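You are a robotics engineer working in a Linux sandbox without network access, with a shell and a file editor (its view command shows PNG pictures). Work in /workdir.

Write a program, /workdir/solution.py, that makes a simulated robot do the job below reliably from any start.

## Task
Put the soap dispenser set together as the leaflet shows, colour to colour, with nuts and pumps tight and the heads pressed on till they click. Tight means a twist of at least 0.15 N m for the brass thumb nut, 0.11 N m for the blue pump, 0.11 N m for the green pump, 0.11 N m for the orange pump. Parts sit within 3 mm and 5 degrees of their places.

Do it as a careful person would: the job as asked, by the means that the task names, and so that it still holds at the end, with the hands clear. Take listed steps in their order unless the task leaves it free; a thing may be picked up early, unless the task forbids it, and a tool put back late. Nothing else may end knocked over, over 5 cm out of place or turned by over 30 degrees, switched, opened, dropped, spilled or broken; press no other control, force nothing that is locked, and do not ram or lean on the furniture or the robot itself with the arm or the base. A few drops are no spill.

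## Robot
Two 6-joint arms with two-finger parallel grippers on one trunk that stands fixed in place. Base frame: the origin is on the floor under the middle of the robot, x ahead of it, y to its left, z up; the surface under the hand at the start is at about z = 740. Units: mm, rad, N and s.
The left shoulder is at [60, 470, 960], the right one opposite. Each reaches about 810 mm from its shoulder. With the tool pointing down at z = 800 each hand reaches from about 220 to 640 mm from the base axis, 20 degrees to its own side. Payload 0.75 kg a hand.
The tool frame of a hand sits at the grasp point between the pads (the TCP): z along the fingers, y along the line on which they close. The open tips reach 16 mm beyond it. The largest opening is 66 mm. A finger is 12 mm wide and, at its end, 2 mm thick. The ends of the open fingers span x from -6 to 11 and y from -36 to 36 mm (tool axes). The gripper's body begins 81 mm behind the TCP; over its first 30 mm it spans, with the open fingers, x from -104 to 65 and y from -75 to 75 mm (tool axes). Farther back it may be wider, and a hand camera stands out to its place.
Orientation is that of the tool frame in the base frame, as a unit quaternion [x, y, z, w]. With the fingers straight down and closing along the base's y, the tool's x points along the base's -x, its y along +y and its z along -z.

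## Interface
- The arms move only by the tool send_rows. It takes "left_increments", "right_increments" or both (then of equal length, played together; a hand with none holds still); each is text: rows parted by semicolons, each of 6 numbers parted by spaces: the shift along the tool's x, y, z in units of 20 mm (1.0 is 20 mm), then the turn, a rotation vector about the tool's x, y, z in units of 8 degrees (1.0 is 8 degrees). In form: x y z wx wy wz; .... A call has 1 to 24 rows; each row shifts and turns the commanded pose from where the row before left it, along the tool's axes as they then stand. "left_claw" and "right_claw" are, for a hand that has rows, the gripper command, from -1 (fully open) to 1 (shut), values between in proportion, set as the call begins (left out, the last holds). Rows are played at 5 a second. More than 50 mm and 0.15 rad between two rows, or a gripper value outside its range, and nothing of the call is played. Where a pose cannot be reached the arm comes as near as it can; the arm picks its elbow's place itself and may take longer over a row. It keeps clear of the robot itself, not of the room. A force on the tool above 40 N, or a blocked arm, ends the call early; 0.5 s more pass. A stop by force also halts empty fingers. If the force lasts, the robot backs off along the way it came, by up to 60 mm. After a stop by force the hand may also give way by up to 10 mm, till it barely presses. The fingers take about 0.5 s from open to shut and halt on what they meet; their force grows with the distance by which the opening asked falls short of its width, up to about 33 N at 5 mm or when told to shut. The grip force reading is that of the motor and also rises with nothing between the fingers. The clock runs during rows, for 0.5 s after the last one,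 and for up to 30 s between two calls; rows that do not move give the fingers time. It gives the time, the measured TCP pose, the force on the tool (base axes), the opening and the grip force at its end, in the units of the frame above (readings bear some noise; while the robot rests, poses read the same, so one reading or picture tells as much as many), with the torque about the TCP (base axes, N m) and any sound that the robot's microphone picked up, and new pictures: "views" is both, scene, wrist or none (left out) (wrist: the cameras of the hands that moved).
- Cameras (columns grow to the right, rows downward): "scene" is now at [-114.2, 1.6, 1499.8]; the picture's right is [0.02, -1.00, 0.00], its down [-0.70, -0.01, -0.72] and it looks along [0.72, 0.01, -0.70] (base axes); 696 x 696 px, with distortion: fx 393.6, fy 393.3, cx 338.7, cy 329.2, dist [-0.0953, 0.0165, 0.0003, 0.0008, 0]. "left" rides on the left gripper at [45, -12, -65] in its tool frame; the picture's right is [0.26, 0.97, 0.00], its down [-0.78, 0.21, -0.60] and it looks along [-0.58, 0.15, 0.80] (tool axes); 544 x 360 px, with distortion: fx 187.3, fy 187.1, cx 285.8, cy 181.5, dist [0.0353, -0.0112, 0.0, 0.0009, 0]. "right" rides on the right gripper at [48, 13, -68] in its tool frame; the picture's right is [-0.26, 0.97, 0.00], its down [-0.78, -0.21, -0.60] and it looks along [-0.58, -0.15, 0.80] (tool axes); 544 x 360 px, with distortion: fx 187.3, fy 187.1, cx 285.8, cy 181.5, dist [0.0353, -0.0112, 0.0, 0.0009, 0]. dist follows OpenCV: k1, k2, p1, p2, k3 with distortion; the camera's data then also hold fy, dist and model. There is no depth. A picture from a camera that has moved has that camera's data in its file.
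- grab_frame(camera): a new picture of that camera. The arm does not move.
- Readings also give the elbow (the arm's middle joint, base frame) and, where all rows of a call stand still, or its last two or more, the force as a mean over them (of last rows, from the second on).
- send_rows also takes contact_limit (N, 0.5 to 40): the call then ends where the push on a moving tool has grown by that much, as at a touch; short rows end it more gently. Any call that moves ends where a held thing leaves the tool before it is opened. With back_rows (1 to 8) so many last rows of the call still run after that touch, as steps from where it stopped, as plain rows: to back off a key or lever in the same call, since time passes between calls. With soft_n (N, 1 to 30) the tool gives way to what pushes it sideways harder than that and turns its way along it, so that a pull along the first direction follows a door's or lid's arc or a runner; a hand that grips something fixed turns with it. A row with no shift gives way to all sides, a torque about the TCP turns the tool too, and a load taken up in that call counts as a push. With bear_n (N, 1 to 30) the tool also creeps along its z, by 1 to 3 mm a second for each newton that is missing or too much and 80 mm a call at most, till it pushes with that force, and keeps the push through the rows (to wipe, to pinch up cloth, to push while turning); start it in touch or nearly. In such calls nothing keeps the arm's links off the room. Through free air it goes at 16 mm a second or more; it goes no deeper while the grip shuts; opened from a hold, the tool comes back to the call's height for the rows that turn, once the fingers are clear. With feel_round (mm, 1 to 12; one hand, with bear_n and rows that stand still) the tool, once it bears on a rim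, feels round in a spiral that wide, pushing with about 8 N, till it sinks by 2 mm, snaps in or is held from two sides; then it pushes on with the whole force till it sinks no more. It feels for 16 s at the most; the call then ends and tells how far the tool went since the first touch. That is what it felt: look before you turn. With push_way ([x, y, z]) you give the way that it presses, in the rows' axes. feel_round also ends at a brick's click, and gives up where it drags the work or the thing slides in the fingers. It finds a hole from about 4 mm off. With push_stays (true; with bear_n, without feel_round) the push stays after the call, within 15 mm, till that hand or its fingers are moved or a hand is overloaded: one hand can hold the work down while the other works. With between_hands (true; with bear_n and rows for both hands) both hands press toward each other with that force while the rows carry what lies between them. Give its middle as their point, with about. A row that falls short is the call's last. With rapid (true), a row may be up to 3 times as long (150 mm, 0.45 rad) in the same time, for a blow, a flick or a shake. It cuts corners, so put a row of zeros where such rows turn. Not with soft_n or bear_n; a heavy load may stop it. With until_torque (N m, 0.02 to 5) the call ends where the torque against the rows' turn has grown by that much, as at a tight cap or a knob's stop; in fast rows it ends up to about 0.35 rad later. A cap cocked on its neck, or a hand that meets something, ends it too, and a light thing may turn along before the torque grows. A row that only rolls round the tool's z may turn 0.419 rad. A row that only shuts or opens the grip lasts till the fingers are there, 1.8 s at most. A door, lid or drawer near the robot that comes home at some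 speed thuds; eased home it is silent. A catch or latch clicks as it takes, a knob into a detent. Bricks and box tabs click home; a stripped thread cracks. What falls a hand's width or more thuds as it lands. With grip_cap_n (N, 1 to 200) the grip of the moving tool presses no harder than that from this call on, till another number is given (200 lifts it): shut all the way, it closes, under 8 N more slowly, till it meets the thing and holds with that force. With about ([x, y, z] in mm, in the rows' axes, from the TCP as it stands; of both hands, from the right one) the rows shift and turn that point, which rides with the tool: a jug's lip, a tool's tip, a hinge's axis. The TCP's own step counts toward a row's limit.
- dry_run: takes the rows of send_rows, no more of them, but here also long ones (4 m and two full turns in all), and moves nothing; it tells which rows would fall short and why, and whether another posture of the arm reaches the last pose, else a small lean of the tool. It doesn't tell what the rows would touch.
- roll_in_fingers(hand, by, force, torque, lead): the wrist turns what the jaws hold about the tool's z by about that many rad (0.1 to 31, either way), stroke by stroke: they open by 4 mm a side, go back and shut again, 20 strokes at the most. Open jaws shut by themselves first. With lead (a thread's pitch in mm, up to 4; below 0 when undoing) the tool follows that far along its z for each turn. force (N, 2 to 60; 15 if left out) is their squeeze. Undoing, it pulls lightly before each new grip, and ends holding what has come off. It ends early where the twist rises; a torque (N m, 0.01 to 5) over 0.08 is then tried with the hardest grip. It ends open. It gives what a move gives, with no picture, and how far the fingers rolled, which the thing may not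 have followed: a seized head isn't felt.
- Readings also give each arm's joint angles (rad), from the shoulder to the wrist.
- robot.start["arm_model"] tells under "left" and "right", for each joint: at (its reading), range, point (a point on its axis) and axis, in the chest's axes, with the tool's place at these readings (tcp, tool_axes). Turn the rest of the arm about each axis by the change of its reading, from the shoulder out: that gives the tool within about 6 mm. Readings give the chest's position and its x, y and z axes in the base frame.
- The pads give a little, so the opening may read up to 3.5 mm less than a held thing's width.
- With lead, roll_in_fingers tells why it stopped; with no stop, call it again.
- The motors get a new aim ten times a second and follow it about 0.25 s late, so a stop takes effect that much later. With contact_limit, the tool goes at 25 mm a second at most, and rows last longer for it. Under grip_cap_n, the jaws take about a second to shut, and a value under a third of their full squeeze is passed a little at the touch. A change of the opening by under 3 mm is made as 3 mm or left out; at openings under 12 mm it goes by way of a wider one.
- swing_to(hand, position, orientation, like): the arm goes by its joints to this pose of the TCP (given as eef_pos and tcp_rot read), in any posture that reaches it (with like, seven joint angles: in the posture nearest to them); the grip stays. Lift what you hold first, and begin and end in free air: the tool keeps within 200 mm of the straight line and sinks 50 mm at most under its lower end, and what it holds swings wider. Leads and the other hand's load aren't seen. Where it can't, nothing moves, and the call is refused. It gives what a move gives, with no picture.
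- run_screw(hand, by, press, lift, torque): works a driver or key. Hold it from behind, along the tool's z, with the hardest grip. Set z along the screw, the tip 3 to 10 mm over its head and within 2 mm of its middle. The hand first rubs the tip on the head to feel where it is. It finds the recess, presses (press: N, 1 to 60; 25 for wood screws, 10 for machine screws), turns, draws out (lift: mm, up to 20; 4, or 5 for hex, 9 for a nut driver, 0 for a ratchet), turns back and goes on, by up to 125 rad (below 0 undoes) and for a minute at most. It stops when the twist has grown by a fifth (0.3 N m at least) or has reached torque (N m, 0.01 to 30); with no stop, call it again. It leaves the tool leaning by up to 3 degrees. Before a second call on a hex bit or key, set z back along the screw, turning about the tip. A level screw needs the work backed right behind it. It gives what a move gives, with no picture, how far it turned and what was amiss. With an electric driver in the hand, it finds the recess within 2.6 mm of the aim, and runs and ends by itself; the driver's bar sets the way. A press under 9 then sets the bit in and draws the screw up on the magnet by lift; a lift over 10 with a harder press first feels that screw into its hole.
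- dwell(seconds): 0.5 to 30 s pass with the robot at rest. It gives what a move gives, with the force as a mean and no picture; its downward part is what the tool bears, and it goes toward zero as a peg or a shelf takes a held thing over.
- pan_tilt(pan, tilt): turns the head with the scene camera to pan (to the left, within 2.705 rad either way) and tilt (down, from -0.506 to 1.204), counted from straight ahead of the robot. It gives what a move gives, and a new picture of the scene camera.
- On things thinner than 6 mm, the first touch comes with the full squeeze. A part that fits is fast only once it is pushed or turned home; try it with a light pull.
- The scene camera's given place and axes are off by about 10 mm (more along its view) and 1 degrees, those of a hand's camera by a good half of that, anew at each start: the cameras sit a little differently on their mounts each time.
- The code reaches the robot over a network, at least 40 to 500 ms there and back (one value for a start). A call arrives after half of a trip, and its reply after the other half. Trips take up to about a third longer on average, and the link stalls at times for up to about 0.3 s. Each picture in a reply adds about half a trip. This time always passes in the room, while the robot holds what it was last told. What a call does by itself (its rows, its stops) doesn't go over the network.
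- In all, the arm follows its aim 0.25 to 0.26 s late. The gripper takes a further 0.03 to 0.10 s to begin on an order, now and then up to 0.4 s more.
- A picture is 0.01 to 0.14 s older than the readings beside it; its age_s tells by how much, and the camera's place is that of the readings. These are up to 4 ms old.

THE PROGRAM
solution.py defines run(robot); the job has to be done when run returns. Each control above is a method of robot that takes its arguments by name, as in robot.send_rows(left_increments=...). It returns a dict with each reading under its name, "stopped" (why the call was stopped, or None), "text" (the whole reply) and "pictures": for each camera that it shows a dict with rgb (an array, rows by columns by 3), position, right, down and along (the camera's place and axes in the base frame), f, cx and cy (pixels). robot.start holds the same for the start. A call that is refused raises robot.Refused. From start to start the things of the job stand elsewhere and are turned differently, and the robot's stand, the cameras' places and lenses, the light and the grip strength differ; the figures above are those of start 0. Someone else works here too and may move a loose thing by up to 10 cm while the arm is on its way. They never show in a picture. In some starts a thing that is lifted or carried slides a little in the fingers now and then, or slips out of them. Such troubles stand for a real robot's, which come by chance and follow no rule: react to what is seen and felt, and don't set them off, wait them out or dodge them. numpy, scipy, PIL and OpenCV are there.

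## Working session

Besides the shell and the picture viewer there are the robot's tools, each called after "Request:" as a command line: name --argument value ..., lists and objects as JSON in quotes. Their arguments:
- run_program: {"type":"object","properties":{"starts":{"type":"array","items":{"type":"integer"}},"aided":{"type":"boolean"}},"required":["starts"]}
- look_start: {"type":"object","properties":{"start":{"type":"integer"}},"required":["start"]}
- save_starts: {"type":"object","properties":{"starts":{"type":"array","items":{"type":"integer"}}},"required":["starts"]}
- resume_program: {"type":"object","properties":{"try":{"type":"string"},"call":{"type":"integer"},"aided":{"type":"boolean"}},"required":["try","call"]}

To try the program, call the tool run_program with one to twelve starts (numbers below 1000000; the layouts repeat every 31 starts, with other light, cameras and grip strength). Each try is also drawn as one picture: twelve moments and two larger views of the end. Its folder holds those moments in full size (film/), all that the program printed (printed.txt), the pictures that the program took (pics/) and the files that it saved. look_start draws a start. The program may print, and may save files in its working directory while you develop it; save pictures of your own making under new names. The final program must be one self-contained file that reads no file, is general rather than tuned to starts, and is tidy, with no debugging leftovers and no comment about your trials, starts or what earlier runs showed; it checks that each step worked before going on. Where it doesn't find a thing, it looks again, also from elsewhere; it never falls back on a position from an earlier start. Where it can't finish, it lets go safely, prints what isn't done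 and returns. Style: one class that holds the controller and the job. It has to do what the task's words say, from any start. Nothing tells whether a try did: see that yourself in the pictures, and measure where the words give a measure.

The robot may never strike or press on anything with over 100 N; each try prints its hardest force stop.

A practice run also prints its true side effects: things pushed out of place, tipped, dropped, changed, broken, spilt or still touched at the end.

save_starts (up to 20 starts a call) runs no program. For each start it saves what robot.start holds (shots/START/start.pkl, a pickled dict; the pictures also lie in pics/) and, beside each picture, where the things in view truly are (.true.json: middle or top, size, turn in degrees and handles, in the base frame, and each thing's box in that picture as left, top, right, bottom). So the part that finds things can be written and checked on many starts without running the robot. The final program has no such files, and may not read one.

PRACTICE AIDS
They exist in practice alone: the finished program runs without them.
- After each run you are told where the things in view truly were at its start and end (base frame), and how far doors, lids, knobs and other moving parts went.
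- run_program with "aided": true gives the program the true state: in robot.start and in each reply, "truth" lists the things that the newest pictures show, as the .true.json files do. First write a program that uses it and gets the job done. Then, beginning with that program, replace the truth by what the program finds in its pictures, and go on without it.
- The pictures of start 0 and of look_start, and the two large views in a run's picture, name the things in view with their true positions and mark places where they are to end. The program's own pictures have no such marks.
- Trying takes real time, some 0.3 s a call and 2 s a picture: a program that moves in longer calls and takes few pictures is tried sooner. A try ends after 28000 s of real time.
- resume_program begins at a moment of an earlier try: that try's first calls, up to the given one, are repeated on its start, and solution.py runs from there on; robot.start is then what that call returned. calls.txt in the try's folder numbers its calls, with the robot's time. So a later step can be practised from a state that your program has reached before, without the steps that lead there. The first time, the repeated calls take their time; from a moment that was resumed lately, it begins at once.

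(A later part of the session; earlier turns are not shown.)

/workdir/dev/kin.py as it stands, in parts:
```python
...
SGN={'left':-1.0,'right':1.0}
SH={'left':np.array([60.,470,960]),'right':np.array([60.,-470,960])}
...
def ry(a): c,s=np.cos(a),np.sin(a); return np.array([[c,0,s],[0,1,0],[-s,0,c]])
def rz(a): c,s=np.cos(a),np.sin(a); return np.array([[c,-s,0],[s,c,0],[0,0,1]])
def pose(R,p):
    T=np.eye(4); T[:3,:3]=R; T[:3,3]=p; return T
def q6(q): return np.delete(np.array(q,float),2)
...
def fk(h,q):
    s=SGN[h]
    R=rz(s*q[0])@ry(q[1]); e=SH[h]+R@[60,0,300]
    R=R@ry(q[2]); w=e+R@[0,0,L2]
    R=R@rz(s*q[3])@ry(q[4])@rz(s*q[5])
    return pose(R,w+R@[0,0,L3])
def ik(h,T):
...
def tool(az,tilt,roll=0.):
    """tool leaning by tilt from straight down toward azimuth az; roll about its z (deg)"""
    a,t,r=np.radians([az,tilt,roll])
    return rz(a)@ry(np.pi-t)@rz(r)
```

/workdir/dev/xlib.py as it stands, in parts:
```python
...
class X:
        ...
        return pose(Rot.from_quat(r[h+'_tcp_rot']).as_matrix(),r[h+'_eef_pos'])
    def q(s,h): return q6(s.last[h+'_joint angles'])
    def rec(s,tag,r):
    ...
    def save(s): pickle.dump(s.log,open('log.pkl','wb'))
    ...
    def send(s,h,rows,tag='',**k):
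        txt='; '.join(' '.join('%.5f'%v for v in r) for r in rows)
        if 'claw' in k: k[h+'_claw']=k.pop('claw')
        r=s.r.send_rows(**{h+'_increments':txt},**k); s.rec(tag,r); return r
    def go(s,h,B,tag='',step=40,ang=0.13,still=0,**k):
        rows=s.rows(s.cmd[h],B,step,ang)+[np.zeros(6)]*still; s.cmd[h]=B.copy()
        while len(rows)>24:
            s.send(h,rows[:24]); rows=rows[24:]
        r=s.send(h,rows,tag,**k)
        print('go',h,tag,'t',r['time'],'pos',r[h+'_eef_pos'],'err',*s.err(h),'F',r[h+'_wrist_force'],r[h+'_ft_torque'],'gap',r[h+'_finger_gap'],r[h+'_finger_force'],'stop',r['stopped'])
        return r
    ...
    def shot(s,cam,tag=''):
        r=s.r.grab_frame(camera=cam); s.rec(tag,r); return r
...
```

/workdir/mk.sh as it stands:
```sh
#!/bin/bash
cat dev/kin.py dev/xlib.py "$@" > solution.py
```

View /workdir/v/m.png

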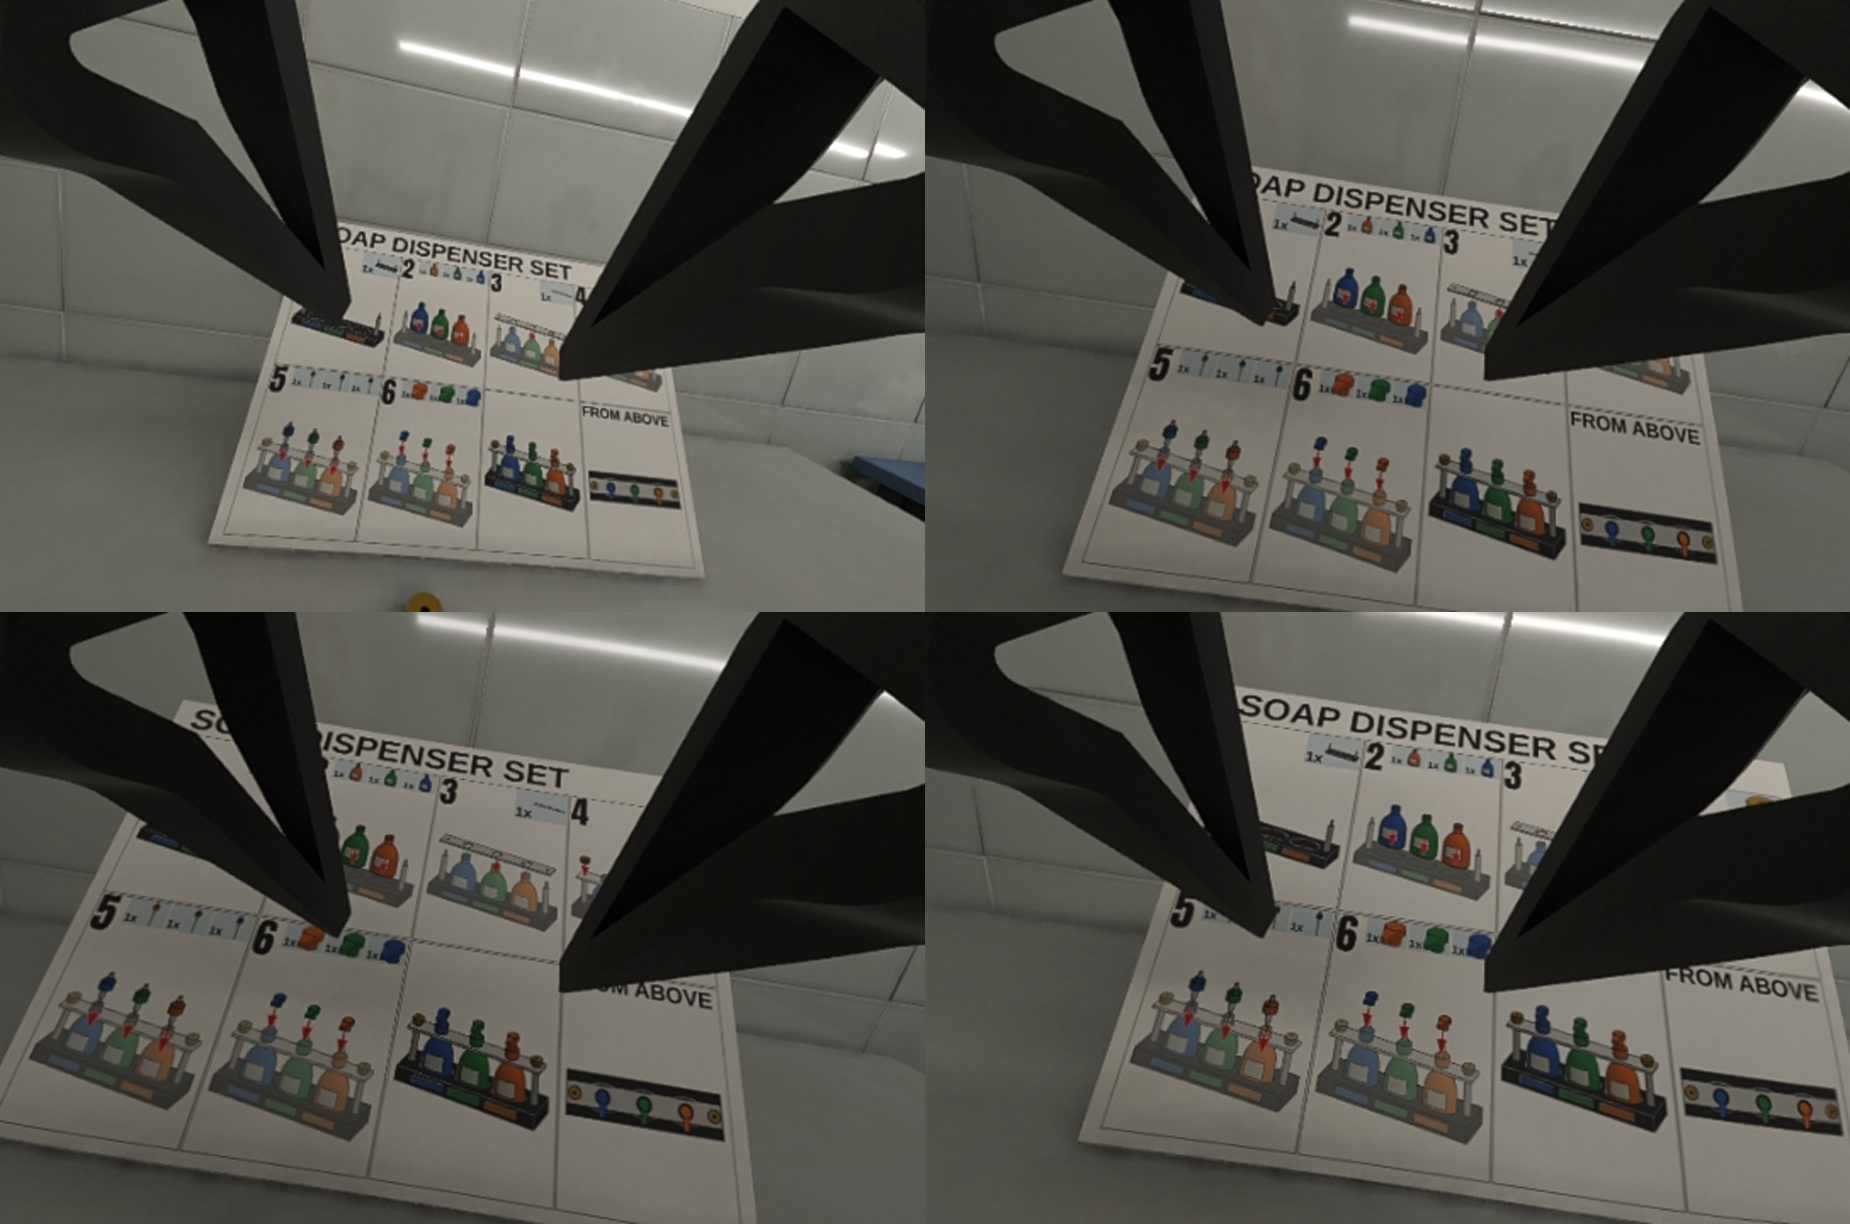

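```bash
cd /workdir
python3 - <<'E'
import pickle,cv2,numpy as np
L=pickle.load(open('runs/004_start2/log.pkl','rb'))
ims={d['tag']:{c:p['rgb'][...,::-1] for c,p in d['pictures'].items()} for d in L if d.get('pictures')}
g=lambda im:(255*(im/255.)**0.6).astype('uint8')
a=[cv2.resize(g(ims[k]['scene'][50:300,100:330]),None,fx=2.2,fy=2.2,interpolation=cv2.INTER_CUBIC) for k in ['roll-60','roll60','roll150']]
cv2.imwrite('v/m.png',np.hstack(a))
E
```

```text
(no output)
```

View /workdir/v/m.png

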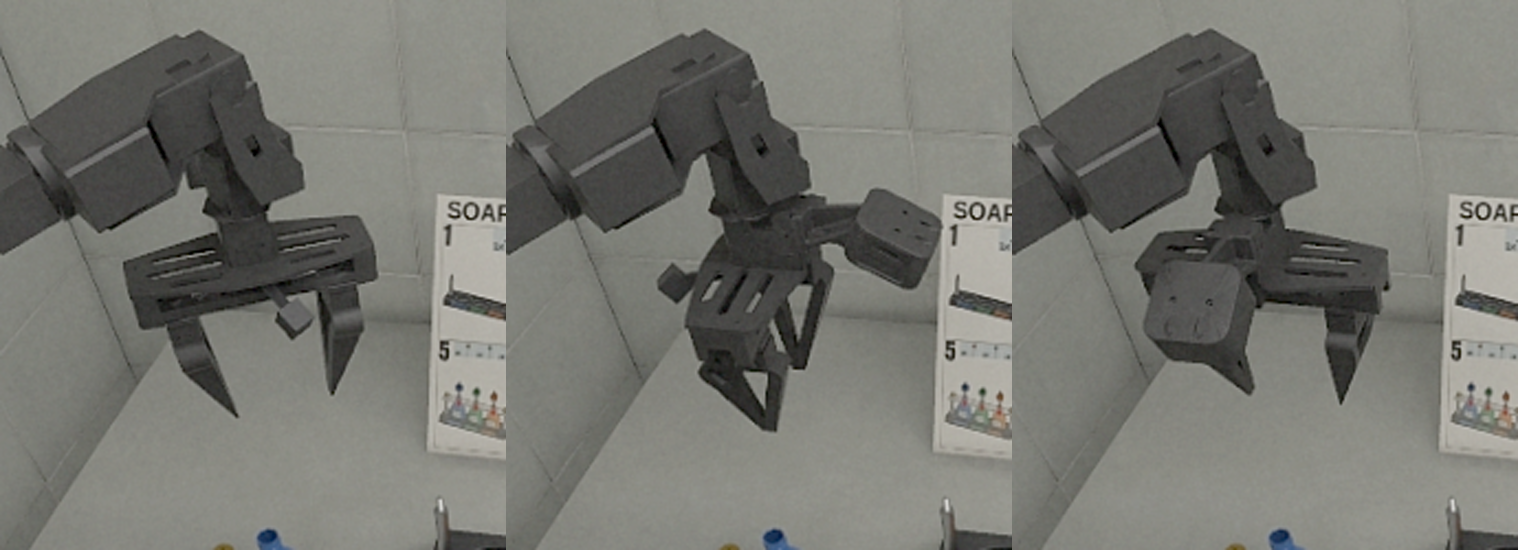

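```bash
cd /workdir; cat >> dev/xlib.py <<'E'
    def goq(s,h,qt,tag='',still=0,quiet=True,**k):
        c=ik(h,s.cmd[h]); q0=min(c,key=lambda a:np.abs(a-s.q(h)).sum()) if c else s.q(h)
        n=1
        while True:
            P=[s.cmd[h]]+[fk(h,q0+(qt-q0)*(i+1)/n) for i in range(n)]
            rows=[s.rows(a,b,n=1)[0] for a,b in zip(P,P[1:])]
            if max(np.linalg.norm(r[:3]) for r in rows)<2.2 and max(np.linalg.norm(r[3:]) for r in rows)<1.0: break
            n+=1
        rows+=[np.zeros(6)]*still; s.cmd[h]=P[-1]
        while len(rows)>24: s.send(h,rows[:24]); rows=rows[24:]
        r=s.send(h,rows,tag,**k); s.log[-1]['qt']=qt; s.log[-1]['q0']=q0; s.log[-1]['h']=h
        if not quiet or r['stopped'] or any('reach' in a for a in r): print(h,tag,r['time'],np.round(np.degrees(s.q(h)-qt),2),r['stopped'],[a for a in r if 'reach' in a])
        return r
CAMD={'left':np.array([-.576,.153,.803]),'right':np.array([-.576,-.153,.803])}
CAMP={'left':np.array([47.5,-12.7,-68]),'right':np.array([47.5,12.7,-68])}
def views(h,c,n,rng,dist=(140,300),zmin=925,prev=None):
    out=[]
    while len(out)<n:
        az=np.degrees(np.arctan2(c[1]-SH[h][1],c[0]-60))+rng.uniform(-40,40)
        R=tool(az,rng.uniform(-15,60),rng.uniform(-170,170))
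        d=R@CAMD[h]
        if d[2]>-0.55: continue
        p=c+rng.uniform(-40,40,3)*[1,1.5,0]-d*rng.uniform(*dist)-R@CAMP[h]
        pts=np.array([[0,0,16],[-104,0,-81],[60,0,-60],[0,75,-81],[0,-75,-81]])@R.T+p
        if pts[:,2].min()<zmin or pts[:,0].max()>640: continue
        q=[a for a in ik(h,pose(R,p)) if a[4]>0.25 and 0.6<a[2]<2.5 and a[1]<1.1 and abs(a[5])<2.9]
        if q: out.append(q[0])
    res=[]; cur=prev
    while out:
        i=int(np.argmin([np.abs(a-cur).max()+rng.uniform(0,1) for a in out])); cur=out.pop(i); res.append(cur)
    return res
E
cat > dev/e2.py <<'E'
def run(robot):
    x=X(robot); rng=np.random.default_rng(1)
    try:
        tr={t['name']:t for t in robot.start['truth']}
        c=np.array(tr['dispenser stand']['centre']); c[2]=770
        park={h:ik(h,pose(tool(-20*SGN[h]*-1,0),[330,-420*SGN[h],1080]))[0] for h in SGN}
        for h in SGN: x.goq(h,park[h],'park')
        x.shot('scene','clear')
        for h in SGN:
            for i,q in enumerate(views(h,c,28,rng,prev=x.q(h))):
                x.goq(h,q,'v',still=2,views='wrist')
            x.goq(h,park[h],'park')
        if robot.start['left_eef_pos'][0]>403 and robot.start['left_eef_pos'][0]<404:
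            L='left'
            x.go(L,pose(tool(-30,10,30),[540,180,930]),'over',claw=1,views='wrist')
            x.go(L,pose(tool(-30,10,30),[540,180,775]),'down',views='both',step=15)
            for i in range(4):
                r=x.go(L,pose(tool(-30,10,30),[525-i*12,180,775]),'push',views='scene',step=5)
                print([t for t in r['truth'] if t['name']=='dispenser stand'])
                if r['stopped']: break
    finally: x.save()
E
./mk.sh dev/e2.py
```

```text
(no output)
```

Request:
run_program --starts '[2,3]' --aided true

```text
start 2: the program ran to its end; ended at 175 s after 69 calls; force stops 0; side effects: ds stand is still touched; picture: runs/005_start2/film.png
truly, at the start (base frame, mm): neck bar middle [313.0, 50.0, 759.0], turned -90.0 degrees; blue dispenser bottle middle [396.0, 351.0, 800.0], turned 3.0 degrees; green dispenser bottle middle [271.0, 261.0, 800.0], turned -144.0 degrees; orange dispenser bottle middle [270.0, 388.0, 800.0], turned 152.0 degrees; brass thumb nut middle [453.0, 451.0, 748.0], turned -121.0 degrees; brass thumb nut middle [612.0, 96.0, 748.0], turned 17.0 degrees; blue pump middle [545.0, -73.0, 754.0], turned -104.0 degrees; blue pump head middle [264.0, -304.0, 751.0], turned -155.0 degrees; green pump middle [229.0, -151.0, 746.0], turned 72.0 degrees; green pump head middle [408.0, -236.0, 751.0], turned 3.0 degrees; orange pump middle [378.0, -113.0, 755.0], turned -130.0 degrees; orange pump head middle [386.0, 111.0, 751.0], turned -102.0 degrees; pump holder middle [488.0, -270.0, 794.0], turned -90.0 degrees; peg board middle [348.0, -260.0, 752.0], turned -90.0 degrees; dispenser stand middle [468.0, 50.0, 803.0], turned -90.0 degrees; bar rest middle [313.0, 50.0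, 748.0], turned -90.0 degrees
truly, at the end (base frame, mm): neck bar middle [313.0, 50.0, 759.0], turned -90.0 degrees; blue dispenser bottle middle [396.0, 351.0, 800.0], turned 3.0 degrees; green dispenser bottle middle [271.0, 261.0, 800.0], turned -144.0 degrees; orange dispenser bottle middle [270.0, 388.0, 800.0], turned 152.0 degrees; brass thumb nut middle [453.0, 451.0, 748.0], turned -121.0 degrees; brass thumb nut middle [612.0, 96.0, 748.0], turned 17.0 degrees; blue pump middle [545.0, -73.0, 754.0], turned -104.0 degrees; blue pump head middle [264.0, -304.0, 751.0], turned -155.0 degrees; green pump middle [229.0, -151.0, 746.0], turned 72.0 degrees; green pump head middle [408.0, -236.0, 751.0], turned 3.0 degrees; orange pump middle [378.0, -113.0, 755.0], turned -130.0 degrees; orange pump head middle [384.0, 111.0, 751.0], turned -102.0 degrees; dispenser stand middle [455.0, 56.0, 803.0], turned -86.0 degrees; bar rest middle [313.0, 50.0, 748.0], turned -90.0 degrees; leaflet middle [757.0, 50.0, 873.0], turned -90.0 degrees; peg board middle [348.0, -260.0, 752.0], turned -90.0 degrees
go left over t 165.2 pos [535.4, 182.6, 930.4] err [-4.6  2.6  0.4] [-0.1  0.4  0.7] F [-11.7, 7.4, -2.6] [-0.15, -0.18, 0.01] gap 0.0 24.9 stop None
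go left down t 168.4 pos [542.2, 178.3, 781.8] err [ 2.2 -1.7  6.8] [-0.3 -0.2  0.6] F [0.6, -0.4, 3.7] [0.08, 0.25, 0.0] gap 0.0 24.6 stop None
go left push t 170.2 pos [527.3, 183.1, 768.0] err [ 2.3  3.1 -7. ] [0.4 0.5 0.5] F [15.0, -8.3, -4.8] [0.14, 0.23, 0.01] gap 0.0 24.6 stop None
[{'name': 'dispenser stand', 'centre': [468.0, 50.0, 803.0], 'size': [320.0, 85.0, 126.0], 'yaw': -90.0, 'tilt': 0, 'foot_top_z': [740.0, 865.0]}]
go left push t 171.9 pos [517.9, 181.7, 772.1] err [ 4.9  1.7 -2.9] [-0.2  0.   1.2] F [16.6, -9.8, -2.7] [0.67, 0.49, 0.17] gap 0.0 25.0 stop None
[{'name': 'dispenser stand', 'centre': [464.0, 52.0, 803.0], 'size': [320.0, 85.0, 126.0], 'yaw': -89.0, 'tilt': 0, 'foot_top_z': [740.0, 865.0]}]
go left push t 173.5 pos [507.9, 181.1, 774.9] err [ 6.9  1.1 -0.1] [-0.4 -0.4  1.3] F [15.7, -9.0, -0.6] [0.55, 0.29, 0.16] gap 0.0 24.4 stop None
[{'name': 'dispenser stand', 'centre': [459.0, 54.0, 803.0], 'size': [320.0, 85.0, 126.0], 'yaw': -87.0, 'tilt': 0, 'foot_top_z': [740.0, 866.0]}]
go left push t 175.2 pos [498.6, 181.7, 777.4] err [9.6 1.7 2.4] [-0.6 -0.8  1.5] F [17.8, -10.6, 0.8] [0.9, 0.98, 0.19] gap 0.0 25.6 stop None
[{'name': 'dispenser stand', 'centre': [455.0, 56.0, 803.0], 'size': [320.0, 85.0, 126.0], 'yaw': -86.0, 'tilt': 0, 'foot_top_z': [740.0, 866.0]}]

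start 3: the program ran to its end; ended at 144 s after 63 calls; force stops 0; side effects: none; picture: runs/005_start3/film.png
truly, at the start (base frame, mm): neck bar middle [359.0, -2.0, 759.0], turned -85.0 degrees; blue dispenser bottle middle [385.0, 362.0, 800.0], turned 165.0 degrees; green dispenser bottle middle [291.0, 230.0, 800.0], turned -59.0 degrees; orange dispenser bottle middle [440.0, 453.0, 800.0], turned 100.0 degrees; brass thumb nut middle [561.0, 63.0, 748.0], turned -33.0 degrees; brass thumb nut middle [682.0, 298.0, 748.0], turned -1.0 degrees; blue pump middle [467.0, -445.0, 754.0], turned 159.0 degrees; blue pump head middle [312.0, -312.0, 751.0], turned 105.0 degrees; green pump middle [244.0, -137.0, 754.0], turned -105.0 degrees; green pump head middle [581.0, -299.0, 751.0], turned 99.0 degrees; orange pump middle [448.0, -371.0, 758.0], turned 114.0 degrees; orange pump head middle [358.0, -211.0, 751.0], turned 98.0 degrees; bar rest middle [359.0, -2.0, 748.0], turned -85.0 degrees; dispenser stand middle [468.0, 0.0, 803.0], turned -90.0 degrees; peg board middle [347.0, -324.0, 752.0], turned -88.0 degrees; pump holder middle [490.0, -335.0, 794.0], turned -86.0 degrees
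truly, at the end (base frame, mm): neck bar middle [359.0, -2.0, 759.0], turned -85.0 degrees; blue dispenser bottle middle [385.0, 362.0, 800.0], turned 165.0 degrees; green dispenser bottle middle [291.0, 230.0, 800.0], turned -59.0 degrees; orange dispenser bottle middle [440.0, 453.0, 800.0], turned 100.0 degrees; brass thumb nut middle [561.0, 63.0, 748.0], turned -33.0 degrees; brass thumb nut middle [682.0, 298.0, 748.0], turned -1.0 degrees; blue pump middle [467.0, -445.0, 754.0], turned 159.0 degrees; blue pump head middle [312.0, -312.0, 751.0], turned 105.0 degrees; green pump middle [244.0, -137.0, 754.0], turned -105.0 degrees; green pump head middle [581.0, -299.0, 751.0], turned 99.0 degrees; orange pump middle [448.0, -371.0, 758.0], turned 114.0 degrees; orange pump head middle [358.0, -211.0, 751.0], turned 98.0 degrees; peg board middle [347.0, -324.0, 752.0], turned -88.0 degrees; pump holder middle [490.0, -335.0, 794.0], turned -86.0 degrees
```

```bash
cd /workdir
python3 - <<'E'
import pickle,cv2,numpy as np
L=pickle.load(open('runs/005_start2/log.pkl','rb'))
V=[d for d in L if d['tag']=='v']
c=np.array([468,50,770])
ds=[(np.linalg.norm(p['position']-c),i,p) for i,d in enumerate(V) for p in d['pictures'].values()]
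ds.sort(key=lambda a:a[0])
print([(round(a[0]),a[1]) for a in ds[:8]])
a=[cv2.resize(p['rgb'][...,::-1],None,fx=1.5,fy=1.5,interpolation=cv2.INTER_CUBIC) for _,_,p in ds[:4]]
cv2.imwrite('v/m.png',np.vstack([np.hstack(a[:2]),np.hstack(a[2:])]))
E
```

```text
[(258, 34), (259, 32), (259, 26), (259, 52), (260, 38), (264, 20), (265, 8), (267, 11)]
```

View /workdir/v/m.png

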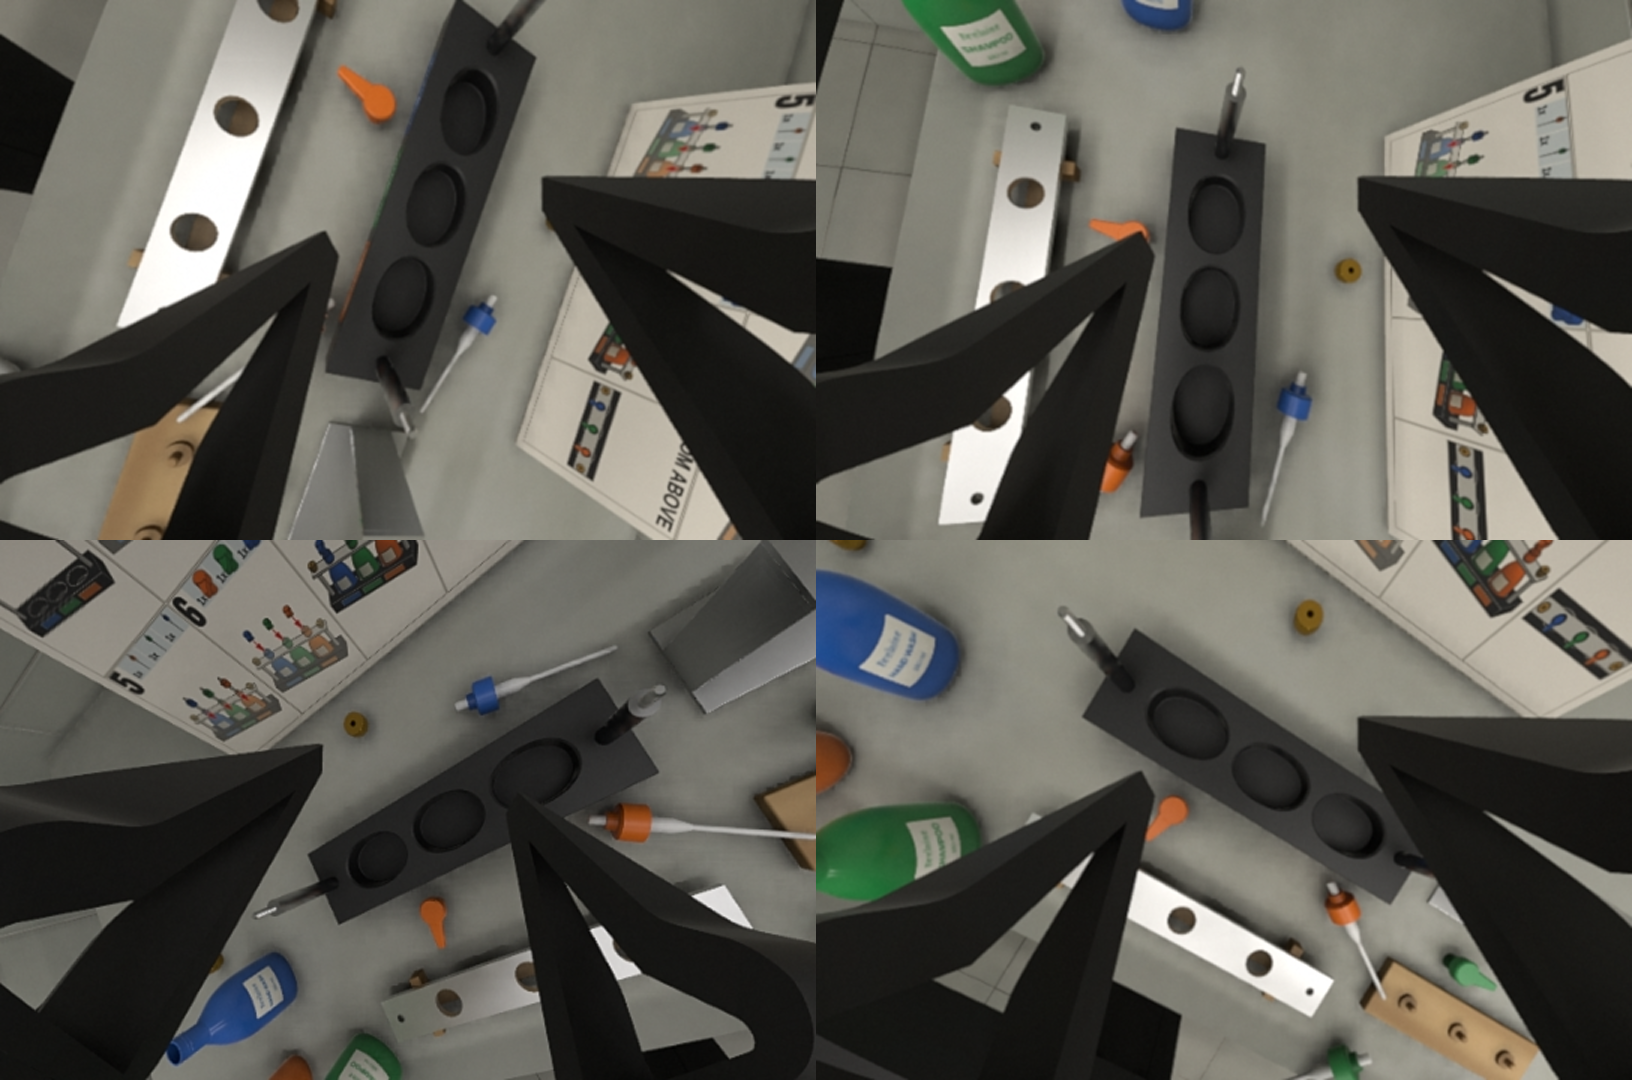

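```bash
cd /workdir; cat > dev/vis.py <<'E'
import numpy as np, cv2, pickle, sys
from scipy.spatial.transform import Rotation as Rot
from scipy.optimize import least_squares
from scipy.ndimage import map_coordinates
sys.path.insert(0,'/workdir/dev')
from kin import *
def camT(p):
    R=np.c_[p['right'],p['down'],p['along']]; u,_,v=np.linalg.svd(R); return pose(u@v,p['position'])
def proj(p,T,X):
    c=(np.asarray(X)-T[:3,3])@T[:3,:3]; z=np.maximum(c[...,2],1e-3); x=c[...,0]/z; y=c[...,1]/z
    k1,k2,p1,p2,_=p['dist']; r=np.minimum(x*x+y*y,4.0); g=1+k1*r+k2*r*r
    return np.stack([p['f']*(x*g+2*p1*x*y+p2*(r+2*x*x))+p['cx'],p['fy']*(y*g+p1*(r+2*y*y)+2*p2*x*y)+p['cy']],-1)
def rays(p,T,uv):
    uv=np.asarray(uv,float).reshape(-1,2); K=np.array([[p['f'],0,p['cx']],[0,p['fy'],p['cy']],[0,0,1]])
    n=cv2.undistortPointsIter(uv[:,None],K,np.array(p['dist'],float),None,None,(3,30,1e-9))[:,0]
    d=np.c_[n,np.ones(len(n))]@T[:3,:3].T; return d/np.linalg.norm(d,axis=1)[:,None]
def ex(v): return pose(Rot.from_rotvec(v[3:6]).as_matrix(),v[:3])
def lg(T): return np.r_[T[:3,3],Rot.from_matrix(T[:3,:3]).as_rotvec()]
inv=np.linalg.inv
def app(T,X): return np.asarray(X)@T[:3,:3].T+T[:3,3]
def samp(im,uv): return map_coordinates(im,[uv[...,1],uv[...,0]],order=1,mode='nearest')
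def edges(im,uv,n,reach,sign=1):
    t=np.arange(-reach-1,reach+1.01,0.5)
    tg=np.c_[-n[:,1],n[:,0]]
    pr=sum(samp(im,uv[:,None]+t[None,:,None]*n[:,None]+k*tg[:,None]) for k in(-1,0,1))/3
    g=(pr[:,4:]-pr[:,:-4]); g=np.abs(g) if sign==0 else g*sign; t=t[2:-2]
    i=np.clip(np.argmax(g*(1-0.3*(t/reach)**2),1),1,len(t)-2); k=np.arange(len(i))
    a,b,c=g[k,i-1],g[k,i],g[k,i+1]; off=np.clip((a-c)/(2*(a-2*b+c)-1e-9),-1,1)*0.5
    return t[i]+off,b
def box_sil(size,zlo,eye,step=6):
    """silhouette samples (points, tangents) of a box centred in x,y"""
    h=np.array(size)/2; c=np.array([0,0,zlo+h[2]]); e=eye-c; P=[];D=[]
    for a in range(3):
        b,d=(a+1)%3,(a+2)%3
        for sb in(-1,1):
            for sd in(-1,1):
                if (sb*e[b]>h[b])!=(sd*e[d]>h[d]):
                    n=max(2,int(2*h[a]/step)); p=np.zeros((n,3)); p[:,a]=((np.arange(n)+.5)/n*2-1); p[:,b]=sb; p[:,d]=sd
                    P.append(p); D.append(np.tile(np.eye(3)[a],(n,1)))
    return np.vstack(P),np.vstack(D)
E
cat > dev/ba.py <<'E'
import sys; sys.path.insert(0,'/workdir/dev')
from vis import *
from scipy.sparse import lil_matrix
run=sys.argv[1]
L=pickle.load(open(run+'/log.pkl','rb'))
tr={t['name']:t for t in L[0]['truth']}
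S=pose(np.eye(3),np.r_[tr['dispenser stand']['centre'][:2],740.])
V=[]
for d in L:
    if d['tag']=='v':
        h=d['h']; p=d['pictures'][h]; V.append(dict(h=h,p=p,T=camT(p),T0=camT(p),q=q6(d[h+'_joint angles']),qt=d['qt'],q0=d['q0'],g=cv2.cvtColor(p['rgb'],cv2.COLOR_RGB2GRAY)))
M={h:cv2.dilate((np.percentile([v['g'] for v in V if v['h']==h],85,axis=0)<75).astype('uint8'),np.ones((9,9))) for h in SGN}
H=30.
def meas(v,T,reach,H):
    P,D=box_sil([85,320,H],0,app(inv(S),T[:3,3])); X=app(S,P*[42.5,160,H/2]+[0,0,H/2]); uv=proj(v['p'],T,X); t=proj(v['p'],T,X+D)-uv
    n=np.c_[t[:,1],-t[:,0]]; n/=np.linalg.norm(n,axis=1)[:,None]; n*=np.sign(np.sum(n*(uv-proj(v['p'],T,app(S,[0,0,H/2]))),1))[:,None]
    off,s=edges(v['g'].astype('f4'),uv,n,reach); e=uv+n*off[:,None]
    ok=(s>15)&(e[:,0]>4)&(e[:,0]<540)&(e[:,1]>4)&(e[:,1]<356)&(samp(M[v['h']].astype('f4'),e)<.1)&(samp(v['g'].astype('f4'),e-3*n)<80)
    return P[ok],n[ok],e[ok]
def eres(v,T,m,H):
    P,n,e=m; return np.sum((proj(v['p'],T,app(S,P*[42.5,160,H/2]+[0,0,H/2]))-e)*n,1)
for v in V:
    for reach in(18,12,8,4,3):
        m=meas(v,v['T'],reach,H); T=v['T']
        f=lambda x:np.r_[eres(v,T@ex(x),m,H),lg(inv(v['T0'])@T@ex(x))/[8,8,8,.05,.05,.05]]
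        r=least_squares(f,np.zeros(6),loss='cauchy',f_scale=reach/4,x_scale=[1,1,1,.005,.005,.005]); v['T']=T@ex(r.x)
    v['m']=m
sift=cv2.SIFT_create(contrastThreshold=0.015)
for v in V:
    k,d=sift.detectAndCompute(cv2.resize(v['g'],None,fx=2,fy=2,interpolation=cv2.INTER_CUBIC),cv2.resize(1-M[v['h']],None,fx=2,fy=2,interpolation=0))
    v['uv']=(np.array([a.pt for a in k])-.25+.5)/2-.5; v['d']=d
bf=cv2.BFMatcher(); par={}
def find(a):
    while par.setdefault(a,a)!=a: a=par[a]
    return a
R=[rays(v['p'],v['T'],v['uv']) for v in V]
for i in range(len(V)):
    for j in range(i):
        ms=[(a.queryIdx,a.trainIdx) for a,b in bf.knnMatch(V[i]['d'],V[j]['d'],k=2) if a.distance<.65*b.distance]
        b=V[i]['T'][:3,3]-V[j]['T'][:3,3]
        for a,c in ms:
            n=np.cross(b,R[i][a]); n/=np.linalg.norm(n)
            if abs(n@R[j][c])<.015: par[find((i,a))]=find((j,c))
tk={}
for a in list(par): tk.setdefault(find(a),[]).append(a)
X=[];obs=[]
for t in tk.values():
    if len(t)<3 or len({a[0] for a in t})<len(t): continue
    A=sum(np.eye(3)-np.outer(R[i][k],R[i][k]) for i,k in t); x=np.linalg.solve(A,sum((np.eye(3)-np.outer(R[i][k],R[i][k]))@V[i]['T'][:3,3] for i,k in t))
    if max(np.linalg.norm(proj(V[i]['p'],V[i]['T'],x)-V[i]['uv'][k]) for i,k in t)<5 and np.linalg.eigvalsh(A)[0]>.02:
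        obs+=[(i,len(X),*V[i]['uv'][k]) for i,k in t]; X.append(x)
X=np.array(X); obs=np.array(obs); print(len(X),len(obs)); n=len(V)
O=[obs[obs[:,0]==i] for i in range(n)]
for it in range(6):
    N=6*n+1+3*len(X); A=np.zeros((N,N)); b=np.zeros(N); allr=[]
    for i,v in enumerate(V):
        v['m']=meas(v,v['T'],3,H); j=O[i][:,1].astype(int)
        def f(x,dH=0,dX=0): 
            T=v['T']@ex(x); return np.r_[(proj(v['p'],T,X[j]+dX)-O[i][:,2:]).ravel(),eres(v,T,v['m'],H+dH)]
        z=np.zeros(6); r=f(z); J=np.zeros((len(r),N))
        for k in range(6): e=z.copy(); e[k]=1e-5; J[:,6*i+k]=(f(e)-r)/1e-5
        J[:,6*n]=(f(z,1e-3)-r)/1e-3
        for k in range(3):
            d=(f(z,0,np.eye(3)[k]*1e-3)-r)/1e-3; J[np.arange(2*len(j)),6*n+1+3*np.repeat(j,2)+k]=d[:2*len(j)]
        w=1/(1+(r/.5)**2); c=np.nonzero(np.any(J,0))[0]; Jc=J[:,c]; A[np.ix_(c,c)]+=Jc.T@(Jc*w[:,None]); b[c]-=Jc.T@(w*r); allr.append(np.median(np.abs(r)))
    d=np.linalg.solve(A+1e-4*np.eye(N),b)
    for i,v in enumerate(V): v['T']=v['T']@ex(d[6*i:6*i+6])
    H+=d[6*n]; X+=d[6*n+1:].reshape(-1,3); print(it,'H',round(H,2),'med',np.median(allr).round(3),np.max(allr).round(2))
C=inv(A+1e-4*np.eye(N))
for i,v in enumerate(V):
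    v['cov']=C[6*i:6*i+6,6*i:6*i+6]*.3**2
    F=fk(v['h'],v['q']); G=v['T']@inv(v['T0'])@F
    if i%4==0: print(v['h'],len(O[i]),'dTCP',(G[:3,3]-F[:3,3]).round(1),'drot',np.degrees(Rot.from_matrix(G[:3,:3]@F[:3,:3].T).as_rotvec()).round(1),'sd',np.sqrt(np.diag(v['cov']))[:3].round(1))
    del v['d']
pickle.dump((V,X),open(run+'/ba.pkl','wb'))
E
time python3 dev/ba.py runs/005_start2; python3 dev/ba.py runs/005_start3
```

```text
860 4821
0 H 30.63 med 0.254 1.1
1 H 30.72 med 0.15 0.87
2 H 30.74 med 0.137 0.69
3 H 30.76 med 0.13 0.55
4 H 30.78 med 0.129 0.54
5 H 30.79 med 0.129 0.55
left 155 dTCP [-1.7  3.4  0.6] drot [ 1.8 -1.7  1.1] sd [0.2 0.3 0.1]
left 125 dTCP [-8.5 -7.6 -2.8] drot [ 1.2 -0.1 -1.1] sd [0.2 0.3 0.1]
left 117 dTCP [-4.9 -4.4 -2.4] drot [ 1.6 -0.9  0.3] sd [0.2 0.2 0.1]
left 165 dTCP [-2.8 -6.2  0.5] drot [ 0.7 -1.7  0.6] sd [0.3 0.2 0.1]
left 81 dTCP [-10.2  -5.1  -3.6] drot [ 1.1 -0.1 -1.2] sd [0.3 0.3 0.1]
left 10 dTCP [  4.6 -27.6 -17. ] drot [1.7 0.9 0.1] sd [1.3 1.  0.4]
left 25 dTCP [-3.2 23.5 -5.5] drot [-4.5 -1.4  1.3] sd [0.9 0.7 0.2]
right 99 dTCP [ 1.3 -1.1 -8.5] drot [-0.1 -1.8  1.5] sd [0.3 0.3 0.1]
right 64 dTCP [-1.2 -0.8 -8.6] drot [-0.1 -1.9  1.3] sd [0.2 0.2 0.1]
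right 84 dTCP [-0.2 -1.  -7.7] drot [-0.1 -1.9  1.4] sd [0.2 0.2 0.1]
right 105 dTCP [-3.2 -1.5 -7.1] drot [-0.3 -1.7  1.7] sd [0.3 0.2 0.1]
right 85 dTCP [-3.5 -2.7 -7.9] drot [-0.1 -1.8  1.5] sd [0.3 0.2 0.1]
right 31 dTCP [-4.8 10.4 -3.7] drot [-1.1 -1.2  1.8] sd [0.7 0.9 0.3]
right 84 dTCP [-5.5 -0.2 -5.8] drot [-0.3 -1.5  1.6] sd [0.2 0.2 0.1]
663 3481
0 H 30.26 med 0.273 0.62
1 H 30.26 med 0.151 0.46
2 H 30.24 med 0.134 0.45
3 H 30.23 med 0.127 0.44
4 H 30.23 med 0.128 0.43
5 H 30.23 med 0.128 0.42
left 46 dTCP [-3.7 -1.9  4.4] drot [-1.4 -0.8  1.5] sd [0.3 0.3 0.2]
left 62 dTCP [-0.2  1.5  7. ] drot [-1.1  1.   1.8] sd [0.3 0.3 0.1]
left 104 dTCP [ 3.9 12.   3.6] drot [-0.5  1.3  2.4] sd [0.3 0.3 0.1]
left 74 dTCP [-0.4  2.9  6.9] drot [-1.9  1.3  1.1] sd [0.3 0.3 0.1]
left 7 dTCP [-13.   29.9 -20.4] drot [-8.2 -0.5  4.4] sd [0.7 1.2 0.4]
left 108 dTCP [-8.2  8.  -2.4] drot [-1.4  2.3 -0. ] sd [0.3 0.4 0.2]
left 47 dTCP [-13.6  10.   -8.9] drot [-5.  -1.7  1.7] sd [0.6 0.4 0.2]
right 63 dTCP [5.1 1.5 5.4] drot [ 1.4 -1.6 -0.8] sd [0.3 0.4 0.1]
right 57 dTCP [2.7 4.5 4.7] drot [ 2.1 -0.5  1.1] sd [0.3 0.3 0.1]
right 49 dTCP [ 5.6 -0.5  4. ] drot [ 1.9 -1.5 -0.2] sd [0.3 0.3 0.2]
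right 80 dTCP [0.3 6.7 5.6] drot [ 2.  -0.9 -0.1] sd [0.3 0.3 0.2]
right 95 dTCP [ 7.7 -7.5  1.1] drot [ 0.4 -1.6 -1.8] sd [0.3 0.3 0.2]
right 24 dTCP [-18.2 -14.1 -19.2] drot [ 5.  -2.  -0.6] sd [0.5 0.4 0.3]
right 4 dTCP [ -7.   -4.1 -20.5] drot [1.8 0.5 0.4] sd [1.  1.6 0.4]
real	0m26.034s
user	0m37.707s
sys	0m1.834s
```

```bash
cd /workdir; cat >> dev/kin.py <<'E'
def chain(h,q):
    """joint points, axes and link frames"""
    s=SGN[h]; R0=rz(s*q[0]); R1=R0@ry(q[1]); e=SH[h]+R1@[60,0,300]; R2=R1@ry(q[2]); w=e+R2@[0,0,L2]
    R3=R2@rz(s*q[3]); R4=R3@ry(q[4]); R5=R4@rz(s*q[5])
    return np.array([SH[h],SH[h],e,w,w,w]),np.array([s*R0[:,2],R0[:,1],R1[:,1],s*R2[:,2],R3[:,1],s*R4[:,2]]),(R1,R2,R3,R4,R5),e,w
def jac(h,q):
    P,A,Rs,e,w=chain(h,q); t=w+Rs[4]@[0,0,L3]
    return np.vstack([np.cross(A,t-P).T,A.T])
def grav(h,q):
    """torque of gravity about each joint, N m"""
    P,A,(R1,R2,R3,R4,R5),e,w=chain(h,q)
    ms=[(1,.79,SH[h]+R1@[21,0,206]),(2,.32,e+R2@[0,0,106]),(3,.41,e+R2@[0,0,251]),(4,.115,w+R4@[0,0,47]),(5,.6,w+R5@[-22,0,120])]
    t=np.zeros(6)
    for k,m,c in ms: t[:k+1]+=np.sum(A[:k+1]*np.cross(c-P[:k+1],[0,0,-9.81*m]),1)/1000
    return t
E
cat > dev/fitk.py <<'E'
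import sys; sys.path.insert(0,'/workdir/dev')
from vis import *
np.set_printoptions(suppress=True,linewidth=170,precision=2)
for run in sys.argv[1:]:
  V,X=pickle.load(open(run+'/ba.pkl','rb'))
  for h in SGN:
    W=[v for v in V if v['h']==h and np.sqrt(np.trace(v['cov'][:3,:3]))<.62]
    M0=inv(fk(h,W[0]['q']))@W[0]['T0']
    for v in W: v['g']=grav(h,v['q']); v['dir']=np.sign(v['qt']-v['q0'])
    def qq(x,v,m):
        q=v['q']+x[6:12]*(m>0)
        if m>1: q=q+x[12:18]*v['g']
        if m>2: q=q+x[18:24]*np.tanh(v['g']/.03)
        if m>3: q=q+x[24:30]*v['dir']
        return q
    def res(x,m): return np.array([lg(inv(v['T'])@ex(np.r_[x[30:33],0,0,0])@fk(h,qq(x,v,m))@M0@ex(x[:6]))*[1,1,1,200,200,200] for v in W])
    for m in range(5):
        r=least_squares(lambda x:np.r_[res(x,m).ravel(),x/np.r_[[10]*3,[.03]*3,[.1]*6,[.03]*6,[.03]*12,[.3]*3]*.5],np.zeros(33),loss='soft_l1')
        e=res(r.x,m); print(run[-6:],h,len(W),'model',m,'rms mm',np.sqrt((e[:,:3]**2).mean(0)),'deg',np.degrees(np.sqrt((e[:,3:]**2).mean(0))/200))
    x=r.x; print('   mount',x[:3],np.degrees(x[3:6]),'off',np.degrees(x[6:12]),'\n   flex',np.degrees(x[12:18]),'gplay',np.degrees(x[18:24]),'dir',np.degrees(x[24:30]))
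E
python3 dev/fitk.py runs/005_start2 runs/005_start3
python3 - <<'E'
import sys; sys.path.insert(0,'/workdir/dev')
from vis import *
import matplotlib
E
python3 - <<'E'
import sys; sys.path.insert(0,'/workdir/dev')
from vis import *
np.set_printoptions(suppress=True,linewidth=170,precision=2)
for run in ['runs/005_start2','runs/005_start3']:
  V,X=pickle.load(open(run+'/ba.pkl','rb'))
  for h in SGN:
    W=[v for v in V if v['h']==h]
    E=np.array([v['q']-v['qt'] for v in W]); G=np.array([grav(h,v['q']) for v in W]); D=np.array([np.sign(v['qt']-v['q0']) for v in W])
    print(run,h)
    for j in range(6):
        A=np.c_[np.ones(len(W)),G[:,j],D[:,j]]; c=np.linalg.lstsq(A,E[:,j],rcond=None)[0]
        print('  j',j,'mrad: const,grav,dir',c*1000,'res',np.std(E[:,j]-A@c).round(4)*1000, 'raw',np.std(E[:,j]).round(4)*1000)
E
```

```text
start2 left 19 model 0 rms mm [1.44 0.59 2.21] deg [1.21 1.65 0.68]
start2 left 19 model 1 rms mm [0.42 0.4  0.43] deg [0.07 0.1  0.06]
start2 left 19 model 2 rms mm [0.42 0.42 0.37] deg [0.08 0.08 0.06]
start2 left 19 model 3 rms mm [0.43 0.42 0.37] deg [0.07 0.08 0.06]
start2 left 19 model 4 rms mm [0.42 0.42 0.33] deg [0.08 0.08 0.06]
   mount [ 4.1  -0.97 -0.69] [ 0.19 -0.18 -0.46] off [ 0.84  0.31 -0.2  -2.58  0.65  1.67] 
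   flex [ 0.   -0.   -0.05  0.03  0.26  0.06] gplay [ 0.    0.03 -0.02  0.04 -0.03 -0.06] dir [-0.01  0.01  0.05 -0.05  0.02 -0.02]
start2 right 25 model 0 rms mm [0.6  0.38 1.1 ] deg [0.43 0.42 0.28]
start2 right 25 model 1 rms mm [0.44 0.37 0.41] deg [0.06 0.08 0.07]
start2 right 25 model 2 rms mm [0.41 0.37 0.4 ] deg [0.08 0.07 0.06]
start2 right 25 model 3 rms mm [0.39 0.36 0.37] deg [0.08 0.08 0.07]
start2 right 25 model 4 rms mm [0.4  0.34 0.36] deg [0.09 0.07 0.07]
   mount [-0.73  3.15 10.27] [ 0.25  0.02 -0.09] off [ 0.42 -0.45 -0.3  -0.83 -0.49 -1.17] 
   flex [-0.    0.    0.2   0.21 -0.57  0.58] gplay [-0.   -0.04 -0.03  0.04  0.16 -0.04] dir [ 0.01 -0.    0.01  0.    0.03 -0.01]
start3 left 22 model 0 rms mm [1.11 1.01 1.84] deg [0.98 0.86 0.78]
start3 left 22 model 1 rms mm [0.49 0.52 0.58] deg [0.17 0.13 0.07]
start3 left 22 model 2 rms mm [0.49 0.54 0.55] deg [0.16 0.13 0.07]
start3 left 22 model 3 rms mm [0.5  0.54 0.55] deg [0.16 0.13 0.07]
start3 left 22 model 4 rms mm [0.48 0.55 0.56] deg [0.16 0.12 0.07]
   mount [-2.1   1.83 -4.09] [-0.01  0.45  0.28] off [-0.4  -0.61  1.35  1.29 -1.51  1.04] 
   flex [-0.    0.03 -0.19 -0.28  0.36 -0.6 ] gplay [ 0.   -0.06  0.12  0.04 -0.06 -0.01] dir [ 0.01  0.   -0.   -0.04  0.03 -0.02]
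start3 right 22 model 0 rms mm [1.1  1.01 1.89] deg [1.39 0.94 0.74]
start3 right 22 model 1 rms mm [0.43 0.43 0.49] deg [0.12 0.08 0.11]
start3 right 22 model 2 rms mm [0.44 0.44 0.45] deg [0.14 0.06 0.11]
start3 right 22 model 3 rms mm [0.44 0.45 0.44] deg [0.13 0.06 0.1 ]
start3 right 22 model 4 rms mm [0.43 0.44 0.42] deg [0.14 0.06 0.1 ]
   mount [ 6.42 -1.46 -0.02] [ 0.33  0.37 -0.03] off [-0.34 -0.59 -0.06  1.06 -1.91 -0.96] 
   flex [ 0.   -0.    0.25  0.14 -0.17 -0.54] gplay [-0.   -0.05 -0.01  0.01  0.07 -0.04] dir [-0.   -0.01 -0.03  0.01  0.01 -0.05]
runs/005_start2 left
  j 0 mrad: const,grav,dir [ 2.42  0.   -0.  ] res 2.7 raw 2.7
  j 1 mrad: const,grav,dir [-20.36   4.18 -14.76] res 4.4 raw 13.4
  j 2 mrad: const,grav,dir [-44.93  11.11  -4.26] res 8.7 raw 9.9
  j 3 mrad: const,grav,dir [-3.62 -4.03 -2.19] res 4.6 raw 5.0
  j 4 mrad: const,grav,dir [ 7.14 -8.99 -3.27] res 5.6 raw 6.5
  j 5 mrad: const,grav,dir [ 2.36 21.02 -3.15] res 4.5 raw 5.5
runs/005_start2 right
  j 0 mrad: const,grav,dir [0.08 0.   0.55] res 2.5 raw 2.6
  j 1 mrad: const,grav,dir [  3.62   0.27 -12.6 ] res 7.2 raw 14.3
  j 2 mrad: const,grav,dir [ 1.34  0.08 -8.66] res 5.8999999999999995 raw 10.5
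  j 3 mrad: const,grav,dir [ -3.93 -13.84  -1.07] res 4.3 raw 4.8999999999999995
  j 4 mrad: const,grav,dir [ 2.67 -4.08 -5.63] res 4.6 raw 7.3
  j 5 mrad: const,grav,dir [ 2.55 -9.73 -2.07] res 5.3 raw 5.7
runs/005_start3 left
  j 0 mrad: const,grav,dir [ 0.26  0.   -0.42] res 3.0 raw 3.0
  j 1 mrad: const,grav,dir [-28.36   4.97 -14.74] res 6.1000000000000005 raw 14.200000000000001
  j 2 mrad: const,grav,dir [123.76 -36.    -5.4 ] res 12.6 raw 14.1
  j 3 mrad: const,grav,dir [ 2.31 -1.52 -1.63] res 4.7 raw 4.8999999999999995
  j 4 mrad: const,grav,dir [ 2.98 15.01 -2.63] res 7.2 raw 8.0
  j 5 mrad: const,grav,dir [ -0.37 -29.89  -2.01] res 6.0 raw 6.3
runs/005_start3 right
  j 0 mrad: const,grav,dir [-0.49  0.    0.95] res 3.1 raw 3.2
  j 1 mrad: const,grav,dir [-14.54   3.82 -12.97] res 7.0 raw 14.0
  j 2 mrad: const,grav,dir [ 68.57 -21.45  -7.69] res 10.9 raw 13.0
  j 3 mrad: const,grav,dir [ 5.19  1.01 -2.83] res 4.8999999999999995 raw 5.7
  j 4 mrad: const,grav,dir [ 6.76  2.47 -2.05] res 6.5 raw 6.8999999999999995
  j 5 mrad: const,grav,dir [ -0.13 -46.78  -2.26] res 5.8999999999999995 raw 6.4Traceback (most recent call last):
  File "<stdin>", line 3, in <module>
ModuleNotFoundError: No module named 'matplotlib'
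```

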